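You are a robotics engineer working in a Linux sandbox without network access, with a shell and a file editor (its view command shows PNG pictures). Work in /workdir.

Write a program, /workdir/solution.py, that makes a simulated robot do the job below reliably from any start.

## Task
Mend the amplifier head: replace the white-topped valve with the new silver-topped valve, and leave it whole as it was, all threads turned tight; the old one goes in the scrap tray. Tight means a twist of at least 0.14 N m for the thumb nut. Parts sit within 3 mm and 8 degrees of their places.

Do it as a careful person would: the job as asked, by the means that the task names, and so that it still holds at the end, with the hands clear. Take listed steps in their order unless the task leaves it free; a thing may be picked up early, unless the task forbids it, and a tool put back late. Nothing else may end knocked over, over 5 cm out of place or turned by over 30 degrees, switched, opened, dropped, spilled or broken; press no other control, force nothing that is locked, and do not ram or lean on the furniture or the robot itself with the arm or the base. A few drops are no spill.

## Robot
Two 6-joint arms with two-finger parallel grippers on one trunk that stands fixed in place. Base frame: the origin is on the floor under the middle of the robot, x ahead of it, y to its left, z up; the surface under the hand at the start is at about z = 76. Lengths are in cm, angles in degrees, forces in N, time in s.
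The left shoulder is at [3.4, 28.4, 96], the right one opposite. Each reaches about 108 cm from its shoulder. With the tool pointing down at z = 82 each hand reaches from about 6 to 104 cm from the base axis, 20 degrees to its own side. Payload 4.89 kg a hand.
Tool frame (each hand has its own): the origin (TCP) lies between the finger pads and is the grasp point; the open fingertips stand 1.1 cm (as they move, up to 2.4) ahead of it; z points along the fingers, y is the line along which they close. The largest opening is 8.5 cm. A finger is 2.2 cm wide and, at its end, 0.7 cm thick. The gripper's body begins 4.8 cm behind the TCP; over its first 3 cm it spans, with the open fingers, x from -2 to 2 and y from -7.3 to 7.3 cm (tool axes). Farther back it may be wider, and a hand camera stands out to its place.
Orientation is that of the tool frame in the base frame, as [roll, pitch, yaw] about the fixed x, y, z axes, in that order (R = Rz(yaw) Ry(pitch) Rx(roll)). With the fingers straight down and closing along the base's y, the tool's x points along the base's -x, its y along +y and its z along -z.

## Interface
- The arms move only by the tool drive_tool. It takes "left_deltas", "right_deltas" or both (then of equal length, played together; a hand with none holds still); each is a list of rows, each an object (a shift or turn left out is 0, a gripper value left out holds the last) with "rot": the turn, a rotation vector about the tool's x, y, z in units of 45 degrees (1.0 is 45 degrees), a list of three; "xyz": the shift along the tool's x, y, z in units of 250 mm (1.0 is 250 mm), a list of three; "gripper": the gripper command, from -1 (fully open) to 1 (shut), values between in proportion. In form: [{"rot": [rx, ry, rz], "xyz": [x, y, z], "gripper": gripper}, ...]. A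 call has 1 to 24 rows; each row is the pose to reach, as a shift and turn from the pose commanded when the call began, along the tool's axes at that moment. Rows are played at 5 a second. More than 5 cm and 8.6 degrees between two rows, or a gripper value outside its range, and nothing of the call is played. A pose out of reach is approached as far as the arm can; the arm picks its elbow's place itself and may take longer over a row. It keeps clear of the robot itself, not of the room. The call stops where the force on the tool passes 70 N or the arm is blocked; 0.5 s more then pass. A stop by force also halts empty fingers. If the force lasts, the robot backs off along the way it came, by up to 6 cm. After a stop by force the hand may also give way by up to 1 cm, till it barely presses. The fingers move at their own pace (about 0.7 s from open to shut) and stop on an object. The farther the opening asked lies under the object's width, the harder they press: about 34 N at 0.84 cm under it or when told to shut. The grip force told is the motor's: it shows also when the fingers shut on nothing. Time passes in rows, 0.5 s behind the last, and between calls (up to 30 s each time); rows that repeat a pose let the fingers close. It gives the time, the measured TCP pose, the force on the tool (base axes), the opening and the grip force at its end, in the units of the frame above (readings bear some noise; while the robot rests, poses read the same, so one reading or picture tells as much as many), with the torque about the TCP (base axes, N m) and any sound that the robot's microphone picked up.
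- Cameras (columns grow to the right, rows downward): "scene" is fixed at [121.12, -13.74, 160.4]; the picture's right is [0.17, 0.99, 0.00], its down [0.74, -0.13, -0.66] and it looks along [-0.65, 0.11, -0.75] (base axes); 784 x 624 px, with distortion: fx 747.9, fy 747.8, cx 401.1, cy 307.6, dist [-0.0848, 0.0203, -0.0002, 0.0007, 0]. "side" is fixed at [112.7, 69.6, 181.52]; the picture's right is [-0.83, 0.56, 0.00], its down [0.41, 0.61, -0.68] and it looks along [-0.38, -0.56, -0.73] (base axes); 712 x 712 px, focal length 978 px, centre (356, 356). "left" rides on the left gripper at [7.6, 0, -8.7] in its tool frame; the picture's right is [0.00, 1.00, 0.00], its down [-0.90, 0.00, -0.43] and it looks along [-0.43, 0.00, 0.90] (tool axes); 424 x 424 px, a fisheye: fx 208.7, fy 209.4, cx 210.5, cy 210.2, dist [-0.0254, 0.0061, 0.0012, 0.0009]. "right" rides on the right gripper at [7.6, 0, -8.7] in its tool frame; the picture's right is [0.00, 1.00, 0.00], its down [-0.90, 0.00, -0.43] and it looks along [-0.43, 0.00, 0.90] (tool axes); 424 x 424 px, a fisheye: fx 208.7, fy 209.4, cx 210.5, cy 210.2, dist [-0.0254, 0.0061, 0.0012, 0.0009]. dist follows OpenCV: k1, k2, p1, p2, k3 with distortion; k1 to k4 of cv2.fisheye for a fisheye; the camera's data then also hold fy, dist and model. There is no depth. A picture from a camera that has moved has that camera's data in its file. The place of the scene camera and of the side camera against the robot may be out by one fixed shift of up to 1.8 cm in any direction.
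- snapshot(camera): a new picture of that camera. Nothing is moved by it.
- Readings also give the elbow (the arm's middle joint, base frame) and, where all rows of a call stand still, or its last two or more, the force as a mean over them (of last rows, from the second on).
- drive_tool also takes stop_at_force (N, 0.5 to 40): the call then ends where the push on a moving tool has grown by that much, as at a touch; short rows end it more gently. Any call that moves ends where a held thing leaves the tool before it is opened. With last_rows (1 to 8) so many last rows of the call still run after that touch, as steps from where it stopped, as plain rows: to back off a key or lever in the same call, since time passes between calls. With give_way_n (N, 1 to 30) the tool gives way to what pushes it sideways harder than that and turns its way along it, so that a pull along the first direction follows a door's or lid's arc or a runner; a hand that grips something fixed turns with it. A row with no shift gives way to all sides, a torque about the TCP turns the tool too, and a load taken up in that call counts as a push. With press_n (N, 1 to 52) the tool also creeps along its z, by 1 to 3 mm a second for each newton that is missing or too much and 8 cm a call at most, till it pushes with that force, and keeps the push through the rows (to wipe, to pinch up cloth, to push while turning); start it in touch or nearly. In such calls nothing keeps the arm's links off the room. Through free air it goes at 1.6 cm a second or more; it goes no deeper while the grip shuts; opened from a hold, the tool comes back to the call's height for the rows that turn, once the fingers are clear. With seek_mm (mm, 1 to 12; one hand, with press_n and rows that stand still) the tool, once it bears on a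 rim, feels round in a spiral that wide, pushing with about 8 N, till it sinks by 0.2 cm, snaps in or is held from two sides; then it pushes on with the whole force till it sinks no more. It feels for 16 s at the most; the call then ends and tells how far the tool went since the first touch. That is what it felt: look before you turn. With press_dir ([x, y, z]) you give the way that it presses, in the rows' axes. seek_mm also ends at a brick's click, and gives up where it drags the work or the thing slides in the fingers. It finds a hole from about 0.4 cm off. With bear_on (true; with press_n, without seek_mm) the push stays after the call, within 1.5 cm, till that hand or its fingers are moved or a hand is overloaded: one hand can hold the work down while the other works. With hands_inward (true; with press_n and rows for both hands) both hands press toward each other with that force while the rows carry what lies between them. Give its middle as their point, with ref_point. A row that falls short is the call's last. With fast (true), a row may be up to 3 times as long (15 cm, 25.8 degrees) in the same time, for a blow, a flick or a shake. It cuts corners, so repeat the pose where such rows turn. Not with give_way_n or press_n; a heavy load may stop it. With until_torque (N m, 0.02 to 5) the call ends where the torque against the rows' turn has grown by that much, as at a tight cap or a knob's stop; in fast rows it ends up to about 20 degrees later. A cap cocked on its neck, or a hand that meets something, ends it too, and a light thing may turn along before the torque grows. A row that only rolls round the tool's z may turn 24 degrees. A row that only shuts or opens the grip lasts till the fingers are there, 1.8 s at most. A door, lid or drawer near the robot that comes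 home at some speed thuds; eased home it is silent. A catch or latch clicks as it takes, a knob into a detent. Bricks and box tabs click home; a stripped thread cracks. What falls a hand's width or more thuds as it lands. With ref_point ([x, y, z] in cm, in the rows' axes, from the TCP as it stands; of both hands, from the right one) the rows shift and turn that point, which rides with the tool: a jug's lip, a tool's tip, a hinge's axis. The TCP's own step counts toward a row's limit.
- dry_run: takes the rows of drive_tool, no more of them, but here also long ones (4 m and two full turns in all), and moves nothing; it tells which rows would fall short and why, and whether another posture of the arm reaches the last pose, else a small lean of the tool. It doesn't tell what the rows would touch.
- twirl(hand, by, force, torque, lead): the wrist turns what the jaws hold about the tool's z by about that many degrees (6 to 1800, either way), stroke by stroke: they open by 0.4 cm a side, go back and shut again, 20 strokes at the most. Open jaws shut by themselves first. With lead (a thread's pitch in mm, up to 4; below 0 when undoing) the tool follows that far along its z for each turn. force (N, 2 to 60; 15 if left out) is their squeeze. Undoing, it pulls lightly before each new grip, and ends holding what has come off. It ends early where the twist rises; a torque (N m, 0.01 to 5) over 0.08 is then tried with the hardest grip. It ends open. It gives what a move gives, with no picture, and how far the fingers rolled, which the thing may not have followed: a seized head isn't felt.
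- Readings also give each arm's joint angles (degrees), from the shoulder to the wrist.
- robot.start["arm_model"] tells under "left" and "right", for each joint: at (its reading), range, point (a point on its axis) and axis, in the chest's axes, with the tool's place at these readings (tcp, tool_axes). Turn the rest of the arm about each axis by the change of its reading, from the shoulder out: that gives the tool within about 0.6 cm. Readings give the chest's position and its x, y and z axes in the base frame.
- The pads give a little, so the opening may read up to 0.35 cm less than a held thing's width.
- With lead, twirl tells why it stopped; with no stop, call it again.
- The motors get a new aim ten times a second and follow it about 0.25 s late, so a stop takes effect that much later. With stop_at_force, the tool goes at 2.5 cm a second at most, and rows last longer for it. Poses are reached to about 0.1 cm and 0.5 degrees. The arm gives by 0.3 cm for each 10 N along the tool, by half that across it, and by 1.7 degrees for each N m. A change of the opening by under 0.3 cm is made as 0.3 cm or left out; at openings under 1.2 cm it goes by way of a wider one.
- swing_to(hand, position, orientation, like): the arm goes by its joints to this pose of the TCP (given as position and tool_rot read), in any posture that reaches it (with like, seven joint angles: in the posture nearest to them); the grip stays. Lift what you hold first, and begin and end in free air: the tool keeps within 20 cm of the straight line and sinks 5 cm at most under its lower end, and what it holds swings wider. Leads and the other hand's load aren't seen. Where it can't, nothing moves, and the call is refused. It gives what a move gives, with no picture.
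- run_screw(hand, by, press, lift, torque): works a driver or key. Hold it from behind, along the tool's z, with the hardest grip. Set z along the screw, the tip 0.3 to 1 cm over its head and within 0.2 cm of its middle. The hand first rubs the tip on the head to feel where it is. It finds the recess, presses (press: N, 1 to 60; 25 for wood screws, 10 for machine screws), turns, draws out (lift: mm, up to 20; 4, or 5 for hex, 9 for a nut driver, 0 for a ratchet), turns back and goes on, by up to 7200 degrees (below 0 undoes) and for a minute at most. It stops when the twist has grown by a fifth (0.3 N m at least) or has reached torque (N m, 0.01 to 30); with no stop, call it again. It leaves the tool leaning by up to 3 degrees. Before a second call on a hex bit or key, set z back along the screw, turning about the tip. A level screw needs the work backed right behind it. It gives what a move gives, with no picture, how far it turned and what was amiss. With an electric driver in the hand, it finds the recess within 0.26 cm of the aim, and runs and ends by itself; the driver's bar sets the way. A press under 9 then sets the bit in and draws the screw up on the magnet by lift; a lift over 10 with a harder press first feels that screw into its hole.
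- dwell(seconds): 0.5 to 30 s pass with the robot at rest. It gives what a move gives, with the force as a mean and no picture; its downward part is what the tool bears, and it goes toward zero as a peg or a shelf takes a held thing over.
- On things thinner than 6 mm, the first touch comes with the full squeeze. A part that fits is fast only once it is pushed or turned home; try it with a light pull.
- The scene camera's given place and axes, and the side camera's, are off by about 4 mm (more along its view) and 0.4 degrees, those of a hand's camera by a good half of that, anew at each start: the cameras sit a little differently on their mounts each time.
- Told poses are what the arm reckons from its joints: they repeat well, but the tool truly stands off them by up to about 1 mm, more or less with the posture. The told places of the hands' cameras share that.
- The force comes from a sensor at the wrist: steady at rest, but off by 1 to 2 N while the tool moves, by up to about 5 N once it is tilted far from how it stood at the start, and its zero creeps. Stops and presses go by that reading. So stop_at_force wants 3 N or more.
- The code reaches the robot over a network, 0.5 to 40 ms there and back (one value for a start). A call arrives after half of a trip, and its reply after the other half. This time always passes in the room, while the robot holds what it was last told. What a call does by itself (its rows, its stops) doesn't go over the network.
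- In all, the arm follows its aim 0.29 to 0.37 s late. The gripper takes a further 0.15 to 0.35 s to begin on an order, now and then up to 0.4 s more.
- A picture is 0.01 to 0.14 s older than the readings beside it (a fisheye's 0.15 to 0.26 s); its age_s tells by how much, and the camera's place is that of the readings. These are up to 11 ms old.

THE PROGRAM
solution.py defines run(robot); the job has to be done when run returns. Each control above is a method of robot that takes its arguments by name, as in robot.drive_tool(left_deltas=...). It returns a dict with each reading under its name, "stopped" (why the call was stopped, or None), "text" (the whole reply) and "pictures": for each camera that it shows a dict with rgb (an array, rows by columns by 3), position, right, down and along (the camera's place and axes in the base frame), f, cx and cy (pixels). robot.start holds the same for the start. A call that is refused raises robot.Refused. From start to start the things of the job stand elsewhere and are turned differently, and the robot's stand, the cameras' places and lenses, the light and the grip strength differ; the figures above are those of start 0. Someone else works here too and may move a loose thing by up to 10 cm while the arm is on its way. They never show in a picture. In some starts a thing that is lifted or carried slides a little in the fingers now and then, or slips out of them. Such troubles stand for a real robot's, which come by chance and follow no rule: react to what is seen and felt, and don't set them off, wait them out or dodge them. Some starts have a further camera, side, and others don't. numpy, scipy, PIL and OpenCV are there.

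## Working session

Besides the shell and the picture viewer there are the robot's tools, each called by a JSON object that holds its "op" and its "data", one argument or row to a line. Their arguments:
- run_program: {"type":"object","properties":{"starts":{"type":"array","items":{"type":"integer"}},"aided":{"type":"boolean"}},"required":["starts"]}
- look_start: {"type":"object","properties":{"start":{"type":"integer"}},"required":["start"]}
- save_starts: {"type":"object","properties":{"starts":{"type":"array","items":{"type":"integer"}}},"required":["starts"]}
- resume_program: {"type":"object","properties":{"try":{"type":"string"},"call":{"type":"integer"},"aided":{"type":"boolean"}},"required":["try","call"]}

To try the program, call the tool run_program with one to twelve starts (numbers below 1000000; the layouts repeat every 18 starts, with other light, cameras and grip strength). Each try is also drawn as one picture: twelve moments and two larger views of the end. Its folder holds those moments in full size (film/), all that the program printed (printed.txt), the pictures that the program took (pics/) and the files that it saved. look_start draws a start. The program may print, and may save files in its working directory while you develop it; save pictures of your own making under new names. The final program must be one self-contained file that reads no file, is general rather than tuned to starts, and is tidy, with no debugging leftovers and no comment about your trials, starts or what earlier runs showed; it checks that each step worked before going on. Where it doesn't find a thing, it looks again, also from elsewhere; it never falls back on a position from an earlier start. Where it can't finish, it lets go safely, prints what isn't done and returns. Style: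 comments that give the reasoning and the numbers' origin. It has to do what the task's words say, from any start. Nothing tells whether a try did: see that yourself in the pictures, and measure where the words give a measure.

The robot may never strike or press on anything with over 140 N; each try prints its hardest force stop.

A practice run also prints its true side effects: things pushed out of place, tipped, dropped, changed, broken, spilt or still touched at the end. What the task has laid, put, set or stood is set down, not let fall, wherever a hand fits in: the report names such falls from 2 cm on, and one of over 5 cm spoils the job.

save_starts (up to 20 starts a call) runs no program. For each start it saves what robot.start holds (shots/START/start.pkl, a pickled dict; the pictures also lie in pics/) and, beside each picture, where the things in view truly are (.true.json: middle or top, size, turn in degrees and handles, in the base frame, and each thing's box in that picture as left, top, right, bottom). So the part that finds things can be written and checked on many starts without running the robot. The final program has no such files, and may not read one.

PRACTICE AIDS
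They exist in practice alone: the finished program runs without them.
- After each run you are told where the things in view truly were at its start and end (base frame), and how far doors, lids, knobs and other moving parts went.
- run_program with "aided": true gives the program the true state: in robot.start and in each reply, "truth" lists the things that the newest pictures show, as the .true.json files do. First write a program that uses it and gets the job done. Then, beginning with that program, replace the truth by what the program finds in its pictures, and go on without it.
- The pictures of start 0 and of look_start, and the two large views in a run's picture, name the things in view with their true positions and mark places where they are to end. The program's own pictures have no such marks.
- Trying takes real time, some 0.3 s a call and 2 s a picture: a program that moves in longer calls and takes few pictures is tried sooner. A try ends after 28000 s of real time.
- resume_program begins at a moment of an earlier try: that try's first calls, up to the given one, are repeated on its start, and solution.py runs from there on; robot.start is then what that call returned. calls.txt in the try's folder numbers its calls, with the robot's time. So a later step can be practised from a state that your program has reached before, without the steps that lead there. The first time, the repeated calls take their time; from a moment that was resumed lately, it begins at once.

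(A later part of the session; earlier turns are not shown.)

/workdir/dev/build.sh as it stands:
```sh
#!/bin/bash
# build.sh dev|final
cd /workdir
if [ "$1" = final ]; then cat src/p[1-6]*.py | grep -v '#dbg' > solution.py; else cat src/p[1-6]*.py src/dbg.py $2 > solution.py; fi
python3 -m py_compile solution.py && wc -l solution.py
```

{"op": "run_program", "data": {
  "starts": [211,212,213,214,215,216,217,218,219,220,221,222],
  "aided": false
}}

```text
start 211: the program ran to its end; ended at 1103 s after 444 calls; force stops 0; side effects: none; picture: runs/080_start211/film.png
truly, at the start (base frame, cm): valve cage middle [68.5, 5.0, 85.0], turned -90.0 degrees; silver-topped valve middle [68.5, 7.2, 84.2], turned -90.0 degrees; silver-topped valve middle [64.1, 37.6, 77.6], turned 127.0 degrees; thumb nut middle [68.5, 10.4, 89.5], turned -90.0 degrees; thumb nut middle [68.5, -0.4, 89.5], turned -90.0 degrees; white-topped valve middle [68.5, 2.8, 84.2], turned -90.0 degrees; scrap top [64.7, -19.4, 76.4], turned -60.0 degrees; valve holder middle [68.5, 28.4, 77.0], turned -85.0 degrees; scrap tray middle [64.7, -19.4, 77.4], turned -60.0 degrees; amp head middle [67.8, 5.0, 83.1], turned -90.0 degrees; buffing cloth middle [90.3, 42.8, 76.3], its own corners [[79.6, 52.5, 76.3], [80.4, 32.8, 76.3], [100.3, 33.5, 76.3], [99.5, 53.2, 76.3]], 100% lying open
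truly, at the end (base frame, cm): valve cage middle [68.5, 4.9, 85.0], turned -90.0 degrees; silver-topped valve middle [68.5, 7.2, 84.2], turned -90.0 degrees; silver-topped valve middle [68.5, 2.8, 84.2], turned 114.0 degrees; thumb nut middle [68.5, 10.4, 89.5], turned -5.0 degrees; thumb nut middle [68.5, -0.4, 89.5], turned -118.0 degrees; white-topped valve middle [64.9, -20.0, 78.0], turned -126.0 degrees; scrap top [64.7, -19.4, 76.4], turned -60.0 degrees; valve holder middle [68.5, 28.4, 77.0], turned -85.0 degrees
Done: the new valve is home, the old one is in the tray, and both nuts are tight.

start 212: the program ran to its end; ended at 1077 s after 445 calls; force stops 0; side effects: none; picture: runs/080_start212/film.png
truly, at the start (base frame, cm): valve cage middle [83.5, 0.0, 85.0], turned -90.0 degrees; silver-topped valve middle [83.5, 2.2, 84.2], turned -90.0 degrees; silver-topped valve middle [85.0, 30.1, 77.6], turned 66.0 degrees; thumb nut middle [83.5, 5.4, 89.5], turned -90.0 degrees; thumb nut middle [83.5, -5.4, 89.5], turned -90.0 degrees; white-topped valve middle [83.5, -2.2, 84.2], turned -90.0 degrees; scrap top [79.6, -27.9, 76.4], turned -80.0 degrees; scrap tray middle [79.6, -27.9, 77.4], turned -80.0 degrees
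truly, at the end (base frame, cm): valve cage middle [83.5, -0.1, 85.0], turned -90.0 degrees; silver-topped valve middle [83.5, 2.2, 84.2], turned -90.0 degrees; silver-topped valve middle [83.5, -2.2, 84.2], turned -36.0 degrees; thumb nut middle [83.5, 5.4, 89.5], turned -140.0 degrees; thumb nut middle [83.5, -5.4, 89.5], turned 162.0 degrees; white-topped valve middle [79.8, -28.3, 78.0], turned -137.0 degrees; scrap top [79.6, -27.9, 76.4], turned -80.0 degrees
Done: the new valve is home, the old one is in the tray, and both nuts are tight.

start 213: the program ran to its end; ended at 1081 s after 438 calls; force stops 0; side effects: none; picture: runs/080_start213/film.png
truly, at the start (base frame, cm): valve cage middle [73.5, -5.0, 85.0], turned -90.0 degrees; silver-topped valve middle [73.5, -2.8, 84.2], turned -90.0 degrees; silver-topped valve middle [68.9, 18.4, 77.5], turned 158.0 degrees; thumb nut middle [73.5, 0.4, 89.5], turned -90.0 degrees; thumb nut middle [73.5, -10.4, 89.5], turned -90.0 degrees; white-topped valve middle [73.5, -7.2, 84.2], turned -90.0 degrees; scrap top [73.4, -30.2, 76.4], turned -91.0 degrees; scrap tray middle [73.4, -30.2, 77.4], turned -91.0 degrees
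truly, at the end (base frame, cm): valve cage middle [73.5, -5.1, 85.0], turned -90.0 degrees; silver-topped valve middle [73.5, -2.8, 84.2], turned -90.0 degrees; silver-topped valve middle [73.5, -7.2, 84.2], turned -156.0 degrees; thumb nut middle [73.5, 0.4, 89.5], turned -50.0 degrees; thumb nut middle [73.5, -10.4, 89.5], turned -111.0 degrees; white-topped valve middle [73.7, -30.6, 78.0], turned -8.0 degrees; scrap top [73.4, -30.2, 76.4], turned -91.0 degrees; scrap tray middle [73.4, -30.2, 77.4], turned -91.0 degrees
Done: the new valve is home, the old one is in the tray, and both nuts are tight.

start 214: the program ran to its end; ended at 1073 s after 444 calls; force stops 0; side effects: none; picture: runs/080_start214/film.png
truly, at the start (base frame, cm): valve cage middle [73.5, -5.0, 85.0], turned -90.0 degrees; silver-topped valve middle [73.5, -2.8, 84.2], turned -90.0 degrees; silver-topped valve middle [63.8, 13.2, 77.5], turned -135.0 degrees; thumb nut middle [73.5, 0.4, 89.5], turned -90.0 degrees; thumb nut middle [73.5, -10.4, 89.5], turned -90.0 degrees; white-topped valve middle [73.5, -7.2, 84.2], turned -90.0 degrees; scrap top [66.1, -31.6, 76.4], turned -120.0 degrees; scrap tray middle [66.1, -31.6, 77.4], turned -120.0 degrees; valve holder middle [74.0, 18.5, 77.0], turned -90.0 degrees; amp head middle [72.8, -5.0, 83.1], turned -90.0 degrees
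truly, at the end (base frame, cm): valve cage middle [73.5, -5.0, 85.0], turned -90.0 degrees; silver-topped valve middle [73.5, -2.8, 84.2], turned -90.0 degrees; silver-topped valve middle [73.5, -7.2, 84.2], turned 104.0 degrees; thumb nut middle [73.5, 0.4, 89.5], turned -72.0 degrees; thumb nut middle [73.5, -10.4, 89.5], turned -117.0 degrees; white-topped valve middle [65.7, -32.2, 78.0], turned -81.0 degrees; scrap top [66.1, -31.6, 76.4], turned -120.0 degrees; scrap tray middle [66.1, -31.6, 77.4], turned -120.0 degrees
Done: the new valve is home, the old one is in the tray, and both nuts are tight.

start 215: the program ran to its end; ended at 1074 s after 427 calls; force stops 0; side effects: none; picture: runs/080_start215/film.png
truly, at the start (base frame, cm): valve cage middle [63.5, -5.0, 85.0], turned -90.0 degrees; silver-topped valve middle [63.5, -2.8, 84.2], turned -90.0 degrees; silver-topped valve middle [63.2, 25.4, 77.6], turned -51.0 degrees; thumb nut middle [63.5, 0.4, 89.5], turned -90.0 degrees; thumb nut middle [63.5, -10.4, 89.5], turned -90.0 degrees; white-topped valve middle [63.5, -7.2, 84.2], turned -90.0 degrees; scrap top [66.3, -33.7, 76.4], turned -77.0 degrees; valve holder middle [64.0, 18.5, 77.0], turned -90.0 degrees; scrap tray middle [66.3, -33.7, 77.4], turned -77.0 degrees; amp head middle [62.8, -5.0, 83.1], turned -90.0 degrees; cross screwdriver middle [80.0, -31.0, 77.5], turned -82.0 degrees; flat screwdriver middle [85.5, -31.0, 77.5], turned -86.0 degrees
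truly, at the end (base frame, cm): valve cage middle [63.4, -5.0, 85.0], turned -90.0 degrees; silver-topped valve middle [63.5, -2.8, 84.2], turned -90.0 degrees; silver-topped valve middle [63.5, -7.2, 84.2], turned -80.0 degrees; thumb nut middle [63.5, 0.4, 89.5], turned -72.0 degrees; thumb nut middle [63.5, -10.4, 89.5], turned -120.0 degrees; white-topped valve middle [67.5, -34.1, 77.9], turned 9.0 degrees; scrap top [66.3, -33.7, 76.4], turned -77.0 degrees; scrap tray middle [66.3, -33.7, 77.4], turned -77.0 degrees
truly, parts that move: polisher switch turns from -24 (shut) to 24 (open) degrees: -24 at the start, -24 to -24 on the way, -24 at the end
Done: the new valve is home, the old one is in the tray, and both nuts are tight.

start 216: the program ran to its end; ended at 1054 s after 437 calls; force stops 0; side effects: none; picture: runs/080_start216/film.png
truly, at the start (base frame, cm): valve cage middle [73.5, 0.0, 85.0], turned -90.0 degrees; silver-topped valve middle [73.5, 2.2, 84.2], turned -90.0 degrees; silver-topped valve middle [75.7, 27.8, 77.5], turned -65.0 degrees; thumb nut middle [73.5, 5.4, 89.5], turned -90.0 degrees; thumb nut middle [73.5, -5.4, 89.5], turned -90.0 degrees; white-topped valve middle [73.5, -2.2, 84.2], turned -90.0 degrees; scrap top [73.6, -27.0, 76.4], turned -98.0 degrees; valve holder middle [74.7, 22.4, 77.0], turned -80.0 degrees; scrap tray middle [73.6, -27.0, 77.4], turned -98.0 degrees
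truly, at the end (base frame, cm): valve cage middle [73.5, 0.0, 85.0], turned -90.0 degrees; silver-topped valve middle [73.5, 2.2, 84.2], turned -90.0 degrees; silver-topped valve middle [73.5, -2.2, 84.2], turned -95.0 degrees; thumb nut middle [73.5, 5.4, 89.5], turned -68.0 degrees; thumb nut middle [73.5, -5.4, 89.5], turned -123.0 degrees; white-topped valve middle [73.7, -27.3, 78.0], turned -19.0 degrees; scrap top [73.6, -27.0, 76.4], turned -98.0 degrees
Done: the new valve is home, the old one is in the tray, and both nuts are tight.

start 217: the program ran to its end; ended at 1043 s after 429 calls; force stops 0; side effects: none; picture: runs/080_start217/film.png
truly, at the start (base frame, cm): valve cage middle [83.5, 5.0, 85.0], turned -90.0 degrees; silver-topped valve middle [83.5, 7.2, 84.2], turned -90.0 degrees; silver-topped valve middle [70.3, 24.6, 77.6], turned -163.0 degrees; thumb nut middle [83.5, 10.4, 89.5], turned -90.0 degrees; thumb nut middle [83.5, -0.4, 89.5], turned -90.0 degrees; white-topped valve middle [83.5, 2.8, 84.2], turned -90.0 degrees; scrap top [83.7, -19.8, 76.4], turned -55.0 degrees
truly, at the end (base frame, cm): valve cage middle [83.5, 5.0, 85.0], turned -90.0 degrees; silver-topped valve middle [83.5, 7.2, 84.2], turned -90.0 degrees; silver-topped valve middle [83.5, 2.8, 84.2], turned -39.0 degrees; thumb nut middle [83.5, 10.4, 89.5], turned -139.0 degrees; thumb nut middle [83.5, -0.4, 89.5], turned -150.0 degrees; white-topped valve middle [83.2, -20.7, 78.0], turned 179.0 degrees; scrap top [83.7, -19.8, 76.4], turned -55.0 degrees
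Done: the new valve is home, the old one is in the tray, and both nuts are tight.

start 218: the program ran to its end; ended at 1010 s after 412 calls; force stops 0; side effects: none; picture: runs/080_start218/film.png
truly, at the start (base frame, cm): valve cage middle [78.5, -5.0, 85.0], turned -90.0 degrees; silver-topped valve middle [78.5, -2.8, 84.2], turned -90.0 degrees; silver-topped valve middle [73.7, 17.5, 77.5], turned -52.0 degrees; thumb nut middle [78.5, 0.4, 89.5], turned -90.0 degrees; thumb nut middle [78.5, -10.4, 89.5], turned -90.0 degrees; white-topped valve middle [78.5, -7.2, 84.2], turned -90.0 degrees; scrap top [79.1, -32.6, 76.4], turned -128.0 degrees; valve holder middle [67.4, 20.8, 77.0], turned -76.0 degrees; scrap tray middle [79.1, -32.6, 77.4], turned -128.0 degrees
truly, at the end (base frame, cm): valve cage middle [78.5, -5.0, 85.0], turned -90.0 degrees; silver-topped valve middle [78.5, -2.8, 84.2], turned -90.0 degrees; silver-topped valve middle [78.5, -7.2, 84.2], turned 103.0 degrees; thumb nut middle [78.5, 0.4, 89.5], turned -49.0 degrees; thumb nut middle [78.5, -10.4, 89.5], turned -152.0 degrees; white-topped valve middle [78.9, -33.1, 78.0], turned -142.0 degrees; scrap top [79.1, -32.6, 76.4], turned -128.0 degrees
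Done: the new valve is home, the old one is in the tray, and both nuts are tight.

start 219: the program ran to its end; ended at 1061 s after 431 calls; force stops 0; side effects: none; picture: runs/080_start219/film.png
truly, at the start (base frame, cm): valve cage middle [68.5, -5.0, 85.0], turned -90.0 degrees; silver-topped valve middle [68.5, -2.8, 84.2], turned -90.0 degrees; silver-topped valve middle [69.5, 27.1, 77.6], turned 137.0 degrees; thumb nut middle [68.5, 0.4, 89.5], turned -90.0 degrees; thumb nut middle [68.5, -10.4, 89.5], turned -90.0 degrees; white-topped valve middle [68.5, -7.2, 84.2], turned -90.0 degrees; scrap top [71.0, -32.4, 76.4], turned -73.0 degrees; scrap tray middle [71.0, -32.4, 77.4], turned -73.0 degrees; valve holder middle [69.0, 18.5, 77.0], turned -90.0 degrees; cross screwdriver middle [85.0, -31.0, 77.5], turned -82.0 degrees; amp head middle [67.8, -5.0, 83.1], turned -90.0 degrees; flat screwdriver middle [90.5, -31.0, 77.5], turned -86.0 degrees
truly, at the end (base frame, cm): valve cage middle [68.5, -5.0, 85.0], turned -90.0 degrees; silver-topped valve middle [68.5, -2.8, 84.2], turned -90.0 degrees; silver-topped valve middle [68.5, -7.2, 84.2], turned -2.0 degrees; thumb nut middle [68.5, 0.4, 89.5], turned -67.0 degrees; thumb nut middle [68.5, -10.4, 89.5], turned -124.0 degrees; white-topped valve middle [71.7, -32.7, 78.0], turned 7.0 degrees; scrap top [71.0, -32.4, 76.4], turned -73.0 degrees; scrap tray middle [71.0, -32.4, 77.4], turned -73.0 degrees
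truly, parts that move: polisher switch turns from -24 (shut) to 24 (open) degrees: -24 at the start, -24 to -24 on the way, -24 at the end
Done: the new valve is home, the old one is in the tray, and both nuts are tight.

start 220: the program ran to its end; ended at 549 s after 262 calls; force stops 0; side effects: none; picture: runs/080_start220/film.png
truly, at the start (base frame, cm): valve cage middle [53.5, 0.0, 85.0], turned -90.0 degrees; silver-topped valve middle [53.5, 2.2, 84.2], turned -90.0 degrees; silver-topped valve middle [58.0, 30.4, 77.6], turned -127.0 degrees; thumb nut middle [53.5, 5.4, 89.5], turned -90.0 degrees; thumb nut middle [53.5, -5.4, 89.5], turned -90.0 degrees; white-topped valve middle [53.5, -2.2, 84.2], turned -90.0 degrees; scrap top [48.2, -28.1, 76.4], turned -63.0 degrees; valve holder middle [54.0, 23.5, 77.0], turned -90.0 degrees; buffing cloth middle [75.3, 37.8, 76.3], its own corners [[64.6, 47.4, 76.3], [65.4, 27.8, 76.3], [85.3, 28.5, 76.3], [84.5, 48.2, 76.3]], 100% lying open; scrap tray middle [48.2, -28.1, 77.4], turned -63.0 degrees
truly, at the end (base frame, cm): valve cage middle [68.1, 9.0, 80.0], turned -90.0 degrees; silver-topped valve middle [53.5, 2.2, 84.2], turned -90.0 degrees; silver-topped valve middle [52.6, 37.9, 77.6], turned -109.0 degrees; thumb nut middle [54.8, 10.1, 86.7], turned -34.0 degrees; thumb nut middle [54.8, -10.1, 85.7], turned -157.0 degrees; white-topped valve middle [48.7, -28.4, 78.0], turned 20.0 degrees; scrap top [48.2, -28.1, 76.4], turned -63.0 degrees; scrap tray middle [48.2, -28.1, 77.4], turned -63.0 degrees; valve holder middle [54.0, 23.5, 77.0], turned -90.0 degrees; guitar pick middle [68.1, 60.8, 76.1], turned 60.0 degrees; buffing cloth middle [75.3,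 37.8, 76.3], its own corners [[64.6, 47.4, 76.3], [65.4, 27.8, 76.3], [85.3, 28.5, 76.3], [84.5, 48.2, 76.3]], 100% lying open; cross screwdriver middle [70.0, -26.0, 77.5], turned -82.0 degrees
Stopped because the left hand does not reach far enough. Not done: push the new valve home; put the cage on; tighten the left nut; tighten the right nut.

start 221: the program ran to its end; ended at 1004 s after 414 calls; force stops 0; side effects: none; picture: runs/080_start221/film.png
truly, at the start (base frame, cm): valve cage middle [73.5, 0.0, 85.0], turned -90.0 degrees; silver-topped valve middle [73.5, 2.2, 84.2], turned -90.0 degrees; silver-topped valve middle [74.0, 32.5, 77.5], turned -36.0 degrees; thumb nut middle [73.5, 5.4, 89.5], turned -90.0 degrees; thumb nut middle [73.5, -5.4, 89.5], turned -90.0 degrees; white-topped valve middle [73.5, -2.2, 84.2], turned -90.0 degrees; scrap top [66.3, -24.6, 76.4], turned -115.0 degrees; valve holder middle [74.0, 23.5, 77.0], turned -90.0 degrees; scrap tray middle [66.3, -24.6, 77.4], turned -115.0 degrees; amp head middle [72.8, 0.0, 83.1], turned -90.0 degrees
truly, at the end (base frame, cm): valve cage middle [73.4, 0.0, 85.0], turned -90.0 degrees; silver-topped valve middle [73.5, 2.2, 84.2], turned -90.0 degrees; silver-topped valve middle [73.5, -2.2, 84.2], turned -38.0 degrees; thumb nut middle [73.5, 5.4, 89.5], turned -140.0 degrees; thumb nut middle [73.5, -5.4, 89.5], turned 175.0 degrees; white-topped valve middle [66.1, -24.7, 78.0], turned 164.0 degrees; scrap top [66.3, -24.6, 76.4], turned -115.0 degrees; scrap tray middle [66.3, -24.6, 77.4], turned -115.0 degrees
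Done: the new valve is home, the old one is in the tray, and both nuts are tight.

start 222: the program ran to its end; ended at 1022 s after 427 calls; force stops 0; side effects: none; picture: runs/080_start222/film.png
truly, at the start (base frame, cm): valve cage middle [63.5, 0.0, 85.0], turned -90.0 degrees; silver-topped valve middle [63.5, 2.2, 84.2], turned -90.0 degrees; silver-topped valve middle [70.0, 29.0, 77.6], turned -145.0 degrees; thumb nut middle [63.5, 5.4, 89.5], turned -90.0 degrees; thumb nut middle [63.5, -5.4, 89.5], turned -90.0 degrees; white-topped valve middle [63.5, -2.2, 84.2], turned -90.0 degrees; scrap top [55.8, -26.4, 76.4], turned -74.0 degrees; valve holder middle [64.0, 23.5, 77.0], turned -90.0 degrees; scrap tray middle [55.8, -26.4, 77.4], turned -74.0 degrees; amp head middle [62.8, 0.0, 83.1], turned -90.0 degrees; buffing cloth middle [85.3, 37.8, 76.3], its own corners [[74.6, 47.4, 76.3], [75.4, 27.7, 76.3], [95.3, 28.5, 76.3], [94.5, 48.2, 76.3]], 100% lying open
truly, at the end (base frame, cm): valve cage middle [63.5, -0.1, 85.0], turned -90.0 degrees; silver-topped valve middle [63.5, 2.2, 84.2], turned -90.0 degrees; silver-topped valve middle [63.5, -2.2, 84.2], turned -125.0 degrees; thumb nut middle [63.5, 5.4, 89.5], turned -60.0 degrees; thumb nut middle [63.5, -5.4, 89.5], turned -74.0 degrees; white-topped valve middle [56.2, -26.8, 78.0], turned -104.0 degrees; scrap top [55.8, -26.4, 76.4], turned -74.0 degrees; scrap tray middle [55.8, -26.4, 77.4], turned -74.0 degrees; valve holder middle [64.0, 23.5, 77.0], turned -90.0 degrees
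Done: the new valve is home, the old one is in the tray, and both nuts are tight.
```

View /workdir/runs/080_start220/film.png

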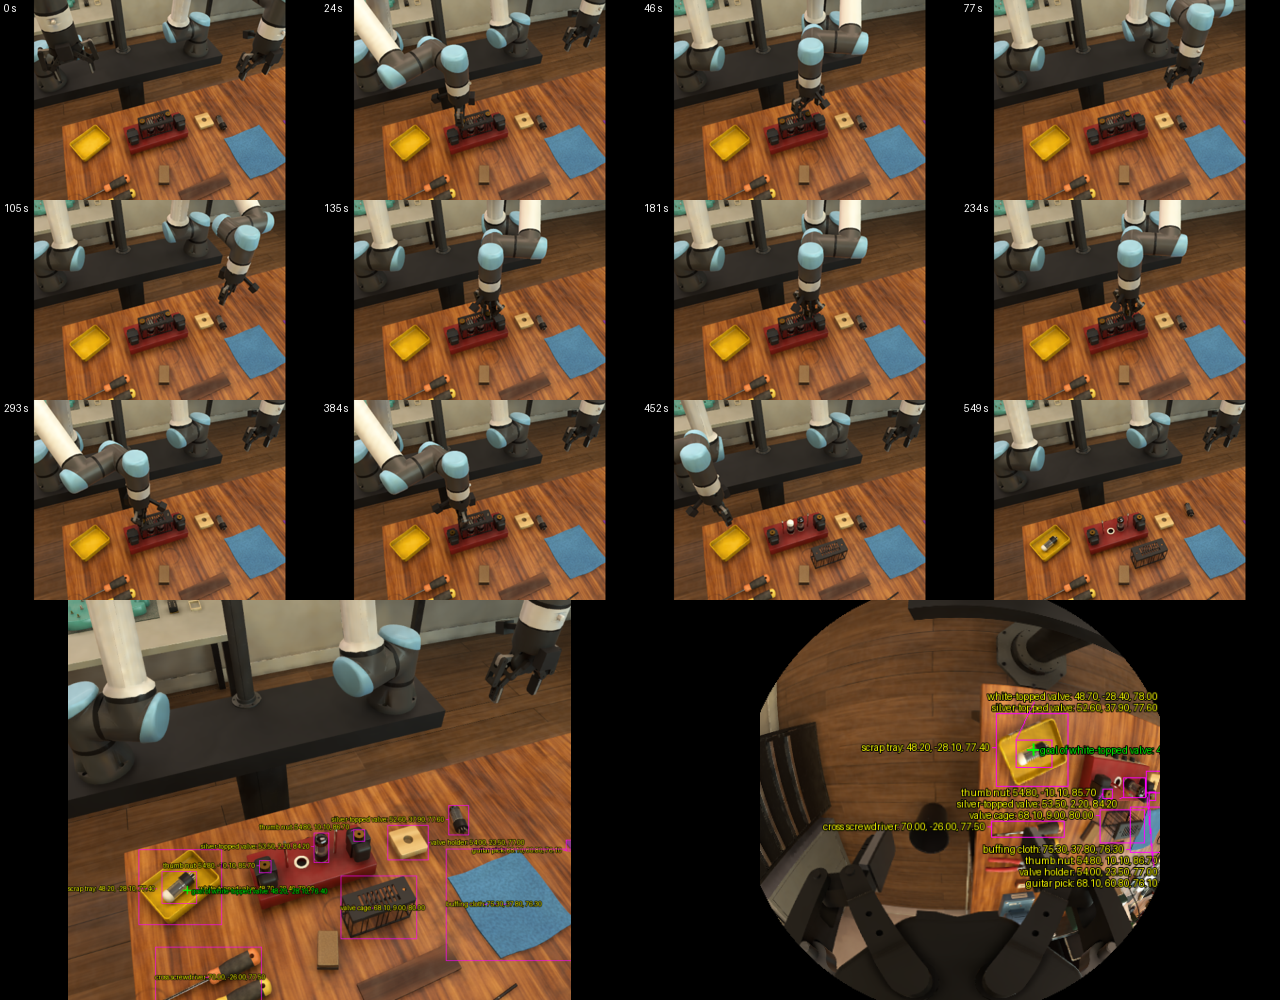

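```bash
cd /workdir; ls runs/080_start220 runs/080_start220/pics | head -80; tail -50 runs/080_start220/calls.txt | cut -c1-400
```

```text
runs/080_start220:
calls.txt
film
film.png
pics
printed.txt
solution.py

runs/080_start220/pics:
000_left.json
000_left.png
000_right.json
000_right.png
000_scene.json
000_scene.png
000_side.json
000_side.png
005_right.json
005_right.png
008_right.json
008_right.png
012_right.json
012_right.png
016_right.json
016_right.png
019_right.json
019_right.png
023_right.json
023_right.png
027_right.json
027_right.png
033_left.json
033_left.png
037_left.json
037_left.png
041_left.json
041_left.png
044_left.json
044_left.png
048_left.json
048_left.png
054_left.json
054_left.png
058_left.json
058_left.png
063_right.json
063_right.png
067_right.json
067_right.png
072_left.json
072_left.png
076_left.json
076_left.png
080_left.json
080_left.png
233_right.json
233_right.png
236_right.json
236_right.png
239_right.json
239_right.png
242_right.json
242_right.png
256_right.json
256_right.png
266_right.json
266_right.png
271_left.json
271_left.png
287_left.json
287_left.png
290_left.json
290_left.png
294_left.json
294_left.png
213 459.8 s drive_tool
214 461.4 s drive_tool
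215 463.6 s drive_tool
216 464.4 s drive_tool
217 469.9 s drive_tool
218 473.9 s drive_tool
219 474.9 s drive_tool
220 474.9 s snapshot
221 476.2 s drive_tool
222 480.8 s drive_tool
223 482.4 s drive_tool
224 484.1 s drive_tool
225 485.1 s drive_tool
226 486.5 s drive_tool
227 489.9 s drive_tool
228 491.0 s drive_tool
229 491.0 s snapshot
230 493.8 s drive_tool
231 493.8 s dry_run
232 496.6 s drive_tool
233 497.6 s drive_tool
234 497.7 s snapshot
235 499.2 s drive_tool
236 500.2 s drive_tool
237 503.4 s drive_tool
238 505.7 s drive_tool
239 507.4 s drive_tool
240 508.4 s drive_tool
241 510.3 s drive_tool
242 511.8 s drive_tool
243 513.4 s drive_tool
244 514.8 s drive_tool
245 515.8 s drive_tool
246 516.9 s drive_tool
247 520.3 s drive_tool
248 521.3 s drive_tool
249 521.4 s snapshot
250 526.0 s drive_tool
251 527.0 s drive_tool
252 527.1 s snapshot
253 530.7 s drive_tool
254 531.7 s drive_tool
255 531.8 s snapshot
256 533.1 s dry_run
257 538.6 s drive_tool
258 540.8 s drive_tool
259 541.9 s drive_tool
260 542.7 s drive_tool
261 548.1 s drive_tool
262 549.2 s drive_tool
```

```bash
cd /workdir; ls -lt dev | head -40; cat src/dbg.py; cat dev/lg; cp solution.py /tmp/final3_run080.py
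```

```text
total 7068
-rw-r--r-- 1 agent agent     846 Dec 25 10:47 filltest.py
-rw-r--r-- 1 agent agent    1815 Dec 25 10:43 deck.py
-rw-r--r-- 1 agent agent    2639 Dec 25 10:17 pre.py
-rw-r--r-- 1 agent agent    1707 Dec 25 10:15 traytest2.py
-rw-r--r-- 1 agent agent    1206 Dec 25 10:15 traytest.py
-rw-r--r-- 1 agent agent     893 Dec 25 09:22 z4.py
-rw-r--r-- 1 agent agent     334 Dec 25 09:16 z7.py
-rw-r--r-- 1 agent agent     418 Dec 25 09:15 z6.py
-rw-r--r-- 1 agent agent     621 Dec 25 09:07 z5.py
-rw-r--r-- 1 agent agent     461 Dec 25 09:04 z3.py
-rw-r--r-- 1 agent agent    1350 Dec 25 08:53 z2.py
-rw-r--r-- 1 agent agent     945 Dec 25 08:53 z1.py
-rw-r--r-- 1 agent agent     734 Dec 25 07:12 y8.py
-rw-r--r-- 1 agent agent     777 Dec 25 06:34 y7.py
-rw-r--r-- 1 agent agent    1229 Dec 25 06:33 y6.py
-rw-r--r-- 1 agent agent     762 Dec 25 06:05 y5.py
-rw-r--r-- 1 agent agent     850 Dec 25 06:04 y4.py
-rw-r--r-- 1 agent agent     713 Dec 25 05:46 y3.py
-rw-r--r-- 1 agent agent    1813 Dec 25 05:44 y2.py
-rw-r--r-- 1 agent agent    1404 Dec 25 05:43 y1.py
-rw-r--r-- 1 agent agent     882 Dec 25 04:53 x7.py
-rw-r--r-- 1 agent agent    1363 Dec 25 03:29 x6.py
-rw-r--r-- 1 agent agent    2191 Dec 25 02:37 x5.py
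-rw-r--r-- 1 agent agent    2435 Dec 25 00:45 x4.py
-rw-r--r-- 1 agent agent     929 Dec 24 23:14 x3.py
-rw-r--r-- 1 agent agent 1434096 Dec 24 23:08 m1.png
-rw-r--r-- 1 agent agent     492 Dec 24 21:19 maps.py
-rw-r--r-- 1 agent agent     239 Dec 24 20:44 x2.py
-rw-r--r-- 1 agent agent     473 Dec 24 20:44 off.py
-rwxr-xr-x 1 agent agent      84 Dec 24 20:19 lg
-rw-r--r-- 1 agent agent     472 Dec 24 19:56 x1.py
-rwxr-xr-x 1 agent agent     233 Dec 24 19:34 build.sh
-rw-r--r-- 1 agent agent     605 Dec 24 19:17 nutdata.py
-rw-r--r-- 1 agent agent    1758 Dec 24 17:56 vt.py
-rw-r--r-- 1 agent agent     157 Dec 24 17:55 sub.py
-rw-r--r-- 1 agent agent    2149 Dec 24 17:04 mounts.pkl
-rw-r--r-- 1 agent agent 3056102 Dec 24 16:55 m2.png
-rw-r--r-- 1 agent agent    1137 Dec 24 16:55 cam.py
-rw-r--r-- 1 agent agent     803 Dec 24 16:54 sheet.py

import time, traceback, pickle
np.set_printoptions(precision=2, suppress=True, linewidth=250, legacy='1.25')
_D = {'t': 0.0, 'n': 0, 'truth': [], 'log': None}
def _f(x):
    if isinstance(x, (float, np.floating)): return f'{x:.2f}'
    if isinstance(x, (list, tuple)): return '(' + ' '.join(_f(y) for y in x) + ')'
    if isinstance(x, dict): return ' '.join(f'{k}={_f(v)}' for k, v in x.items())
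    return str(x)
def dbg(*a, mark='*'):
    if _D['log'] is None: _D['log'] = open('log.txt', 'w')
    _D['log'].write(f"{mark}{_D['n']} [{_D['t']:.0f}] " + ' '.join(_f(x) for x in a) + '\n'); _D['log'].flush()
def dbg_start(robot):
    _D['robot'] = robot; _D['t0'] = time.time()
    for name in ('drive_tool', 'snapshot', 'twirl', 'dwell', 'dry_run'):
        def wrapped(_g=getattr(robot, name), _name=name, **kw):
            r = _g(**kw); _D['n'] += 1
            _D['t'] = r.get('time_s', _D['t'])
            if _name == 'dry_run': _D['dry'] = r['text'][:200]
            if _name == 'snapshot':
                _D['truth'] = r.get('truth', []); dbg('snap', kw['camera'], mark=' ')
            return r
        setattr(robot, name, wrapped)
def dbg_call(h, poses, opening, options):
    r = h.reply
    extra = {k: v for k, v in r.items() if k not in ('text', 'truth', 'pictures', 'time_s', 'stopped') and not k.startswith(('left_', 'right_', 'chest')) and 'allow a turn' not in k}
    goal = '' if poses is None else f'{len(poses)}x {poses[-1].place} {poses[-1].yaw:.0f} {poses[-1].lean:.0f} err {h.place - poses[-1].place}'
    dbg(h.name[0], goal or h.place, f'o={opening} w={h.width} gf={r[h.name + "_grasp_force"]} f={r[h.name + "_contact_force"]} m={r[h.name + "_moment"][2]}', {k: v for k, v in options.items() if k != 'press_dir'}, extra, r['stopped'] or '', mark='!' if extra.get('heard') or (r['stopped'] and 'stop_at_force' not in options) or poses is None else ' ')
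def dbg_truth(name, thing, hand=None):
    if 'truth' not in _D['robot'].start: return
    if hand is not None: hand.robot.snapshot(camera=hand.name)
    key = _key(name)
    t = [t for t in _D['truth'] if t['name'].startswith(key)]
    if hand is None and t: t = [min(t, key=lambda t: gap(t['centre'], thing.place))]
    dbg('  truth', name, thing.place, thing.yaw, [(np.array(x['centre']), x['yaw'], x['tilt']) for x in t])
def dbg_fail(): dbg(traceback.format_exc()[-1200:])
def dbg_end(job):
    dbg('END real', time.time() - _D['t0'])
def dbg_held(hold, tag):
    h = hold.hand
    if 'truth' not in _D['robot'].start: return
    _D['robot'].snapshot(camera=h.name)
    p = hold.load(h.pose); mid = (p.min(axis=0) + p.max(axis=0)) / 2
    t = [t for t in _D['truth'] if 'centre' in t and gap(t['centre'], mid) < 12 and t['name'].startswith(_key(hold.name))]
    if not t: return dbg('   held', tag, 'none', mark='+')
    t = min(t, key=lambda t: np.linalg.norm(np.array(t['centre']) - mid))
    dbg('   held', tag, t['name'][:8], (np.array(t['centre']) - mid), f"w={h.width} yaw {t['yaw']:.0f} tilt {t['tilt']} hand {h.pose.yaw:.0f} {h.pose.lean:.0f}", mark='+')
def _key(name): return {'new valve': 'silver', 'old valve': 'white', 'cage': 'valve cage', 'tray': 'scrap tray', 'holder': 'valve holder'}.get(name, 'thumb nut')
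def dbg_shape(t): return ([k for k, v in globals().items() if v is t.shape] + ['T' + k for k, v in TRANSFORMERS.items() if v is t.shape])[0]
def dbg_map(s):
    im = np.dstack([s.bare * 200] * 3).astype(np.uint8)
    im[..., 2] = np.maximum(im[..., 2], s.bench.cover([p for t in s.things.values() for p in t.parts()]) * 255)
    cv2.imwrite('map.png', cv2.resize(im[::-1, ::-1], None, fx=2, fy=2, interpolation=cv2.INTER_NEAREST))
    pickle.dump({'bare': s.bare, 'things': {k: (dbg_shape(t), t.place, t.yaw) for k, t in s.things.items()}, 'hands': [(h.mount, h.studs) for h in s.hands]}, open('state.pkl', 'wb'))
def dbg_lost(h):
    dbg('LOST', h.name, h.place, h.width)
    if 'truth' not in _D['robot'].start: return
    _D['robot'].dwell(seconds=2); _D['robot'].snapshot(camera='scene')
    dbg('  all', [(t['name'][:8], np.array(t['centre']), t['yaw'], t['tilt']) for t in _D['truth'] if t['name'].startswith(('silver', 'white', 'valve c', 'thumb'))])
#!/bin/bash
grep '^[*!+]' runs/$1/log.txt | grep -v "whiteness" | cut -c1-${2:-230}
```

```bash
cd /workdir; dev/build.sh dev; cat runs/080_start220/pics/294_left.json; grep -n "fell_short\|#dbg" src/p3*.py | head -20
```

```text
1826 solution.py
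{"position": [48.4, 42.34, 103.97], "right": [0.6877, 0.7261, -0.0002], "down": [0.6547, -0.6199, 0.4325], "along": [0.3139, -0.2976, -0.9016], "f": 208.7, "cx": 210.5, "cy": 210.2, "fy": 209.4, "dist": [-0.0254, 0.0061, 0.0012, 0.0009], "model": "fisheye", "age_s": 0.209}156:        dbg_call(self, poses, opening, options) #dbg
157:        fell_short = 'out of reach' in reply['text']
158:        if reply['stopped'] or fell_short or 'press_n' in options or np.linalg.norm(self.place - poses[-1].place) > 0.4:
163:            dbg_lost(self) #dbg
165:        if fell_short:
260:        dbg_call(self, None, None, dict(options, by=by)) #dbg
```

{"op": "run_program", "data": {
  "starts": [220],
  "aided": false
}}

```text
start 220: the program ran to its end; ended at 1178 s after 510 calls; force stops 0; side effects: none; picture: runs/081_start220/film.png
truly, at the start (base frame, cm): valve cage middle [53.5, 0.0, 85.0], turned -90.0 degrees; silver-topped valve middle [53.5, 2.2, 84.2], turned -90.0 degrees; silver-topped valve middle [58.0, 30.4, 77.6], turned -127.0 degrees; thumb nut middle [53.5, 5.4, 89.5], turned -90.0 degrees; thumb nut middle [53.5, -5.4, 89.5], turned -90.0 degrees; white-topped valve middle [53.5, -2.2, 84.2], turned -90.0 degrees; scrap top [48.2, -28.1, 76.4], turned -63.0 degrees; valve holder middle [54.0, 23.5, 77.0], turned -90.0 degrees; buffing cloth middle [75.3, 37.8, 76.3], its own corners [[64.6, 47.4, 76.3], [65.4, 27.8, 76.3], [85.3, 28.5, 76.3], [84.5, 48.2, 76.3]], 100% lying open; scrap tray middle [48.2, -28.1, 77.4], turned -63.0 degrees
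truly, at the end (base frame, cm): valve cage middle [53.5, 0.0, 85.0], turned -90.0 degrees; silver-topped valve middle [53.5, 2.2, 84.2], turned -90.0 degrees; silver-topped valve middle [53.5, -2.2, 84.2], turned 34.0 degrees; thumb nut middle [53.5, 5.4, 89.5], turned -71.0 degrees; thumb nut middle [53.5, -5.4, 89.5], turned -8.0 degrees; white-topped valve middle [48.3, -28.5, 78.0], turned 19.0 degrees; scrap top [48.2, -28.1, 76.4], turned -63.0 degrees; scrap tray middle [48.2, -28.1, 77.4], turned -63.0 degrees; valve holder middle [54.0, 23.5, 77.0], turned -90.0 degrees; guitar pick middle [68.1, 60.8, 76.1], turned 60.0 degrees; buffing cloth middle [75.3, 37.8, 76.3], its own corners [[64.6, 47.4, 76.3], [65.4, 27.8, 76.3], [85.3, 28.5, 76.3], [84.5, 48.2, 76.3]], 100% lying open; cross screwdriver middle [70.0, -26.0, 77.5], turned -82.0 degrees
Done: the new valve is home, the old one is in the tray, and both nuts are tight.
```

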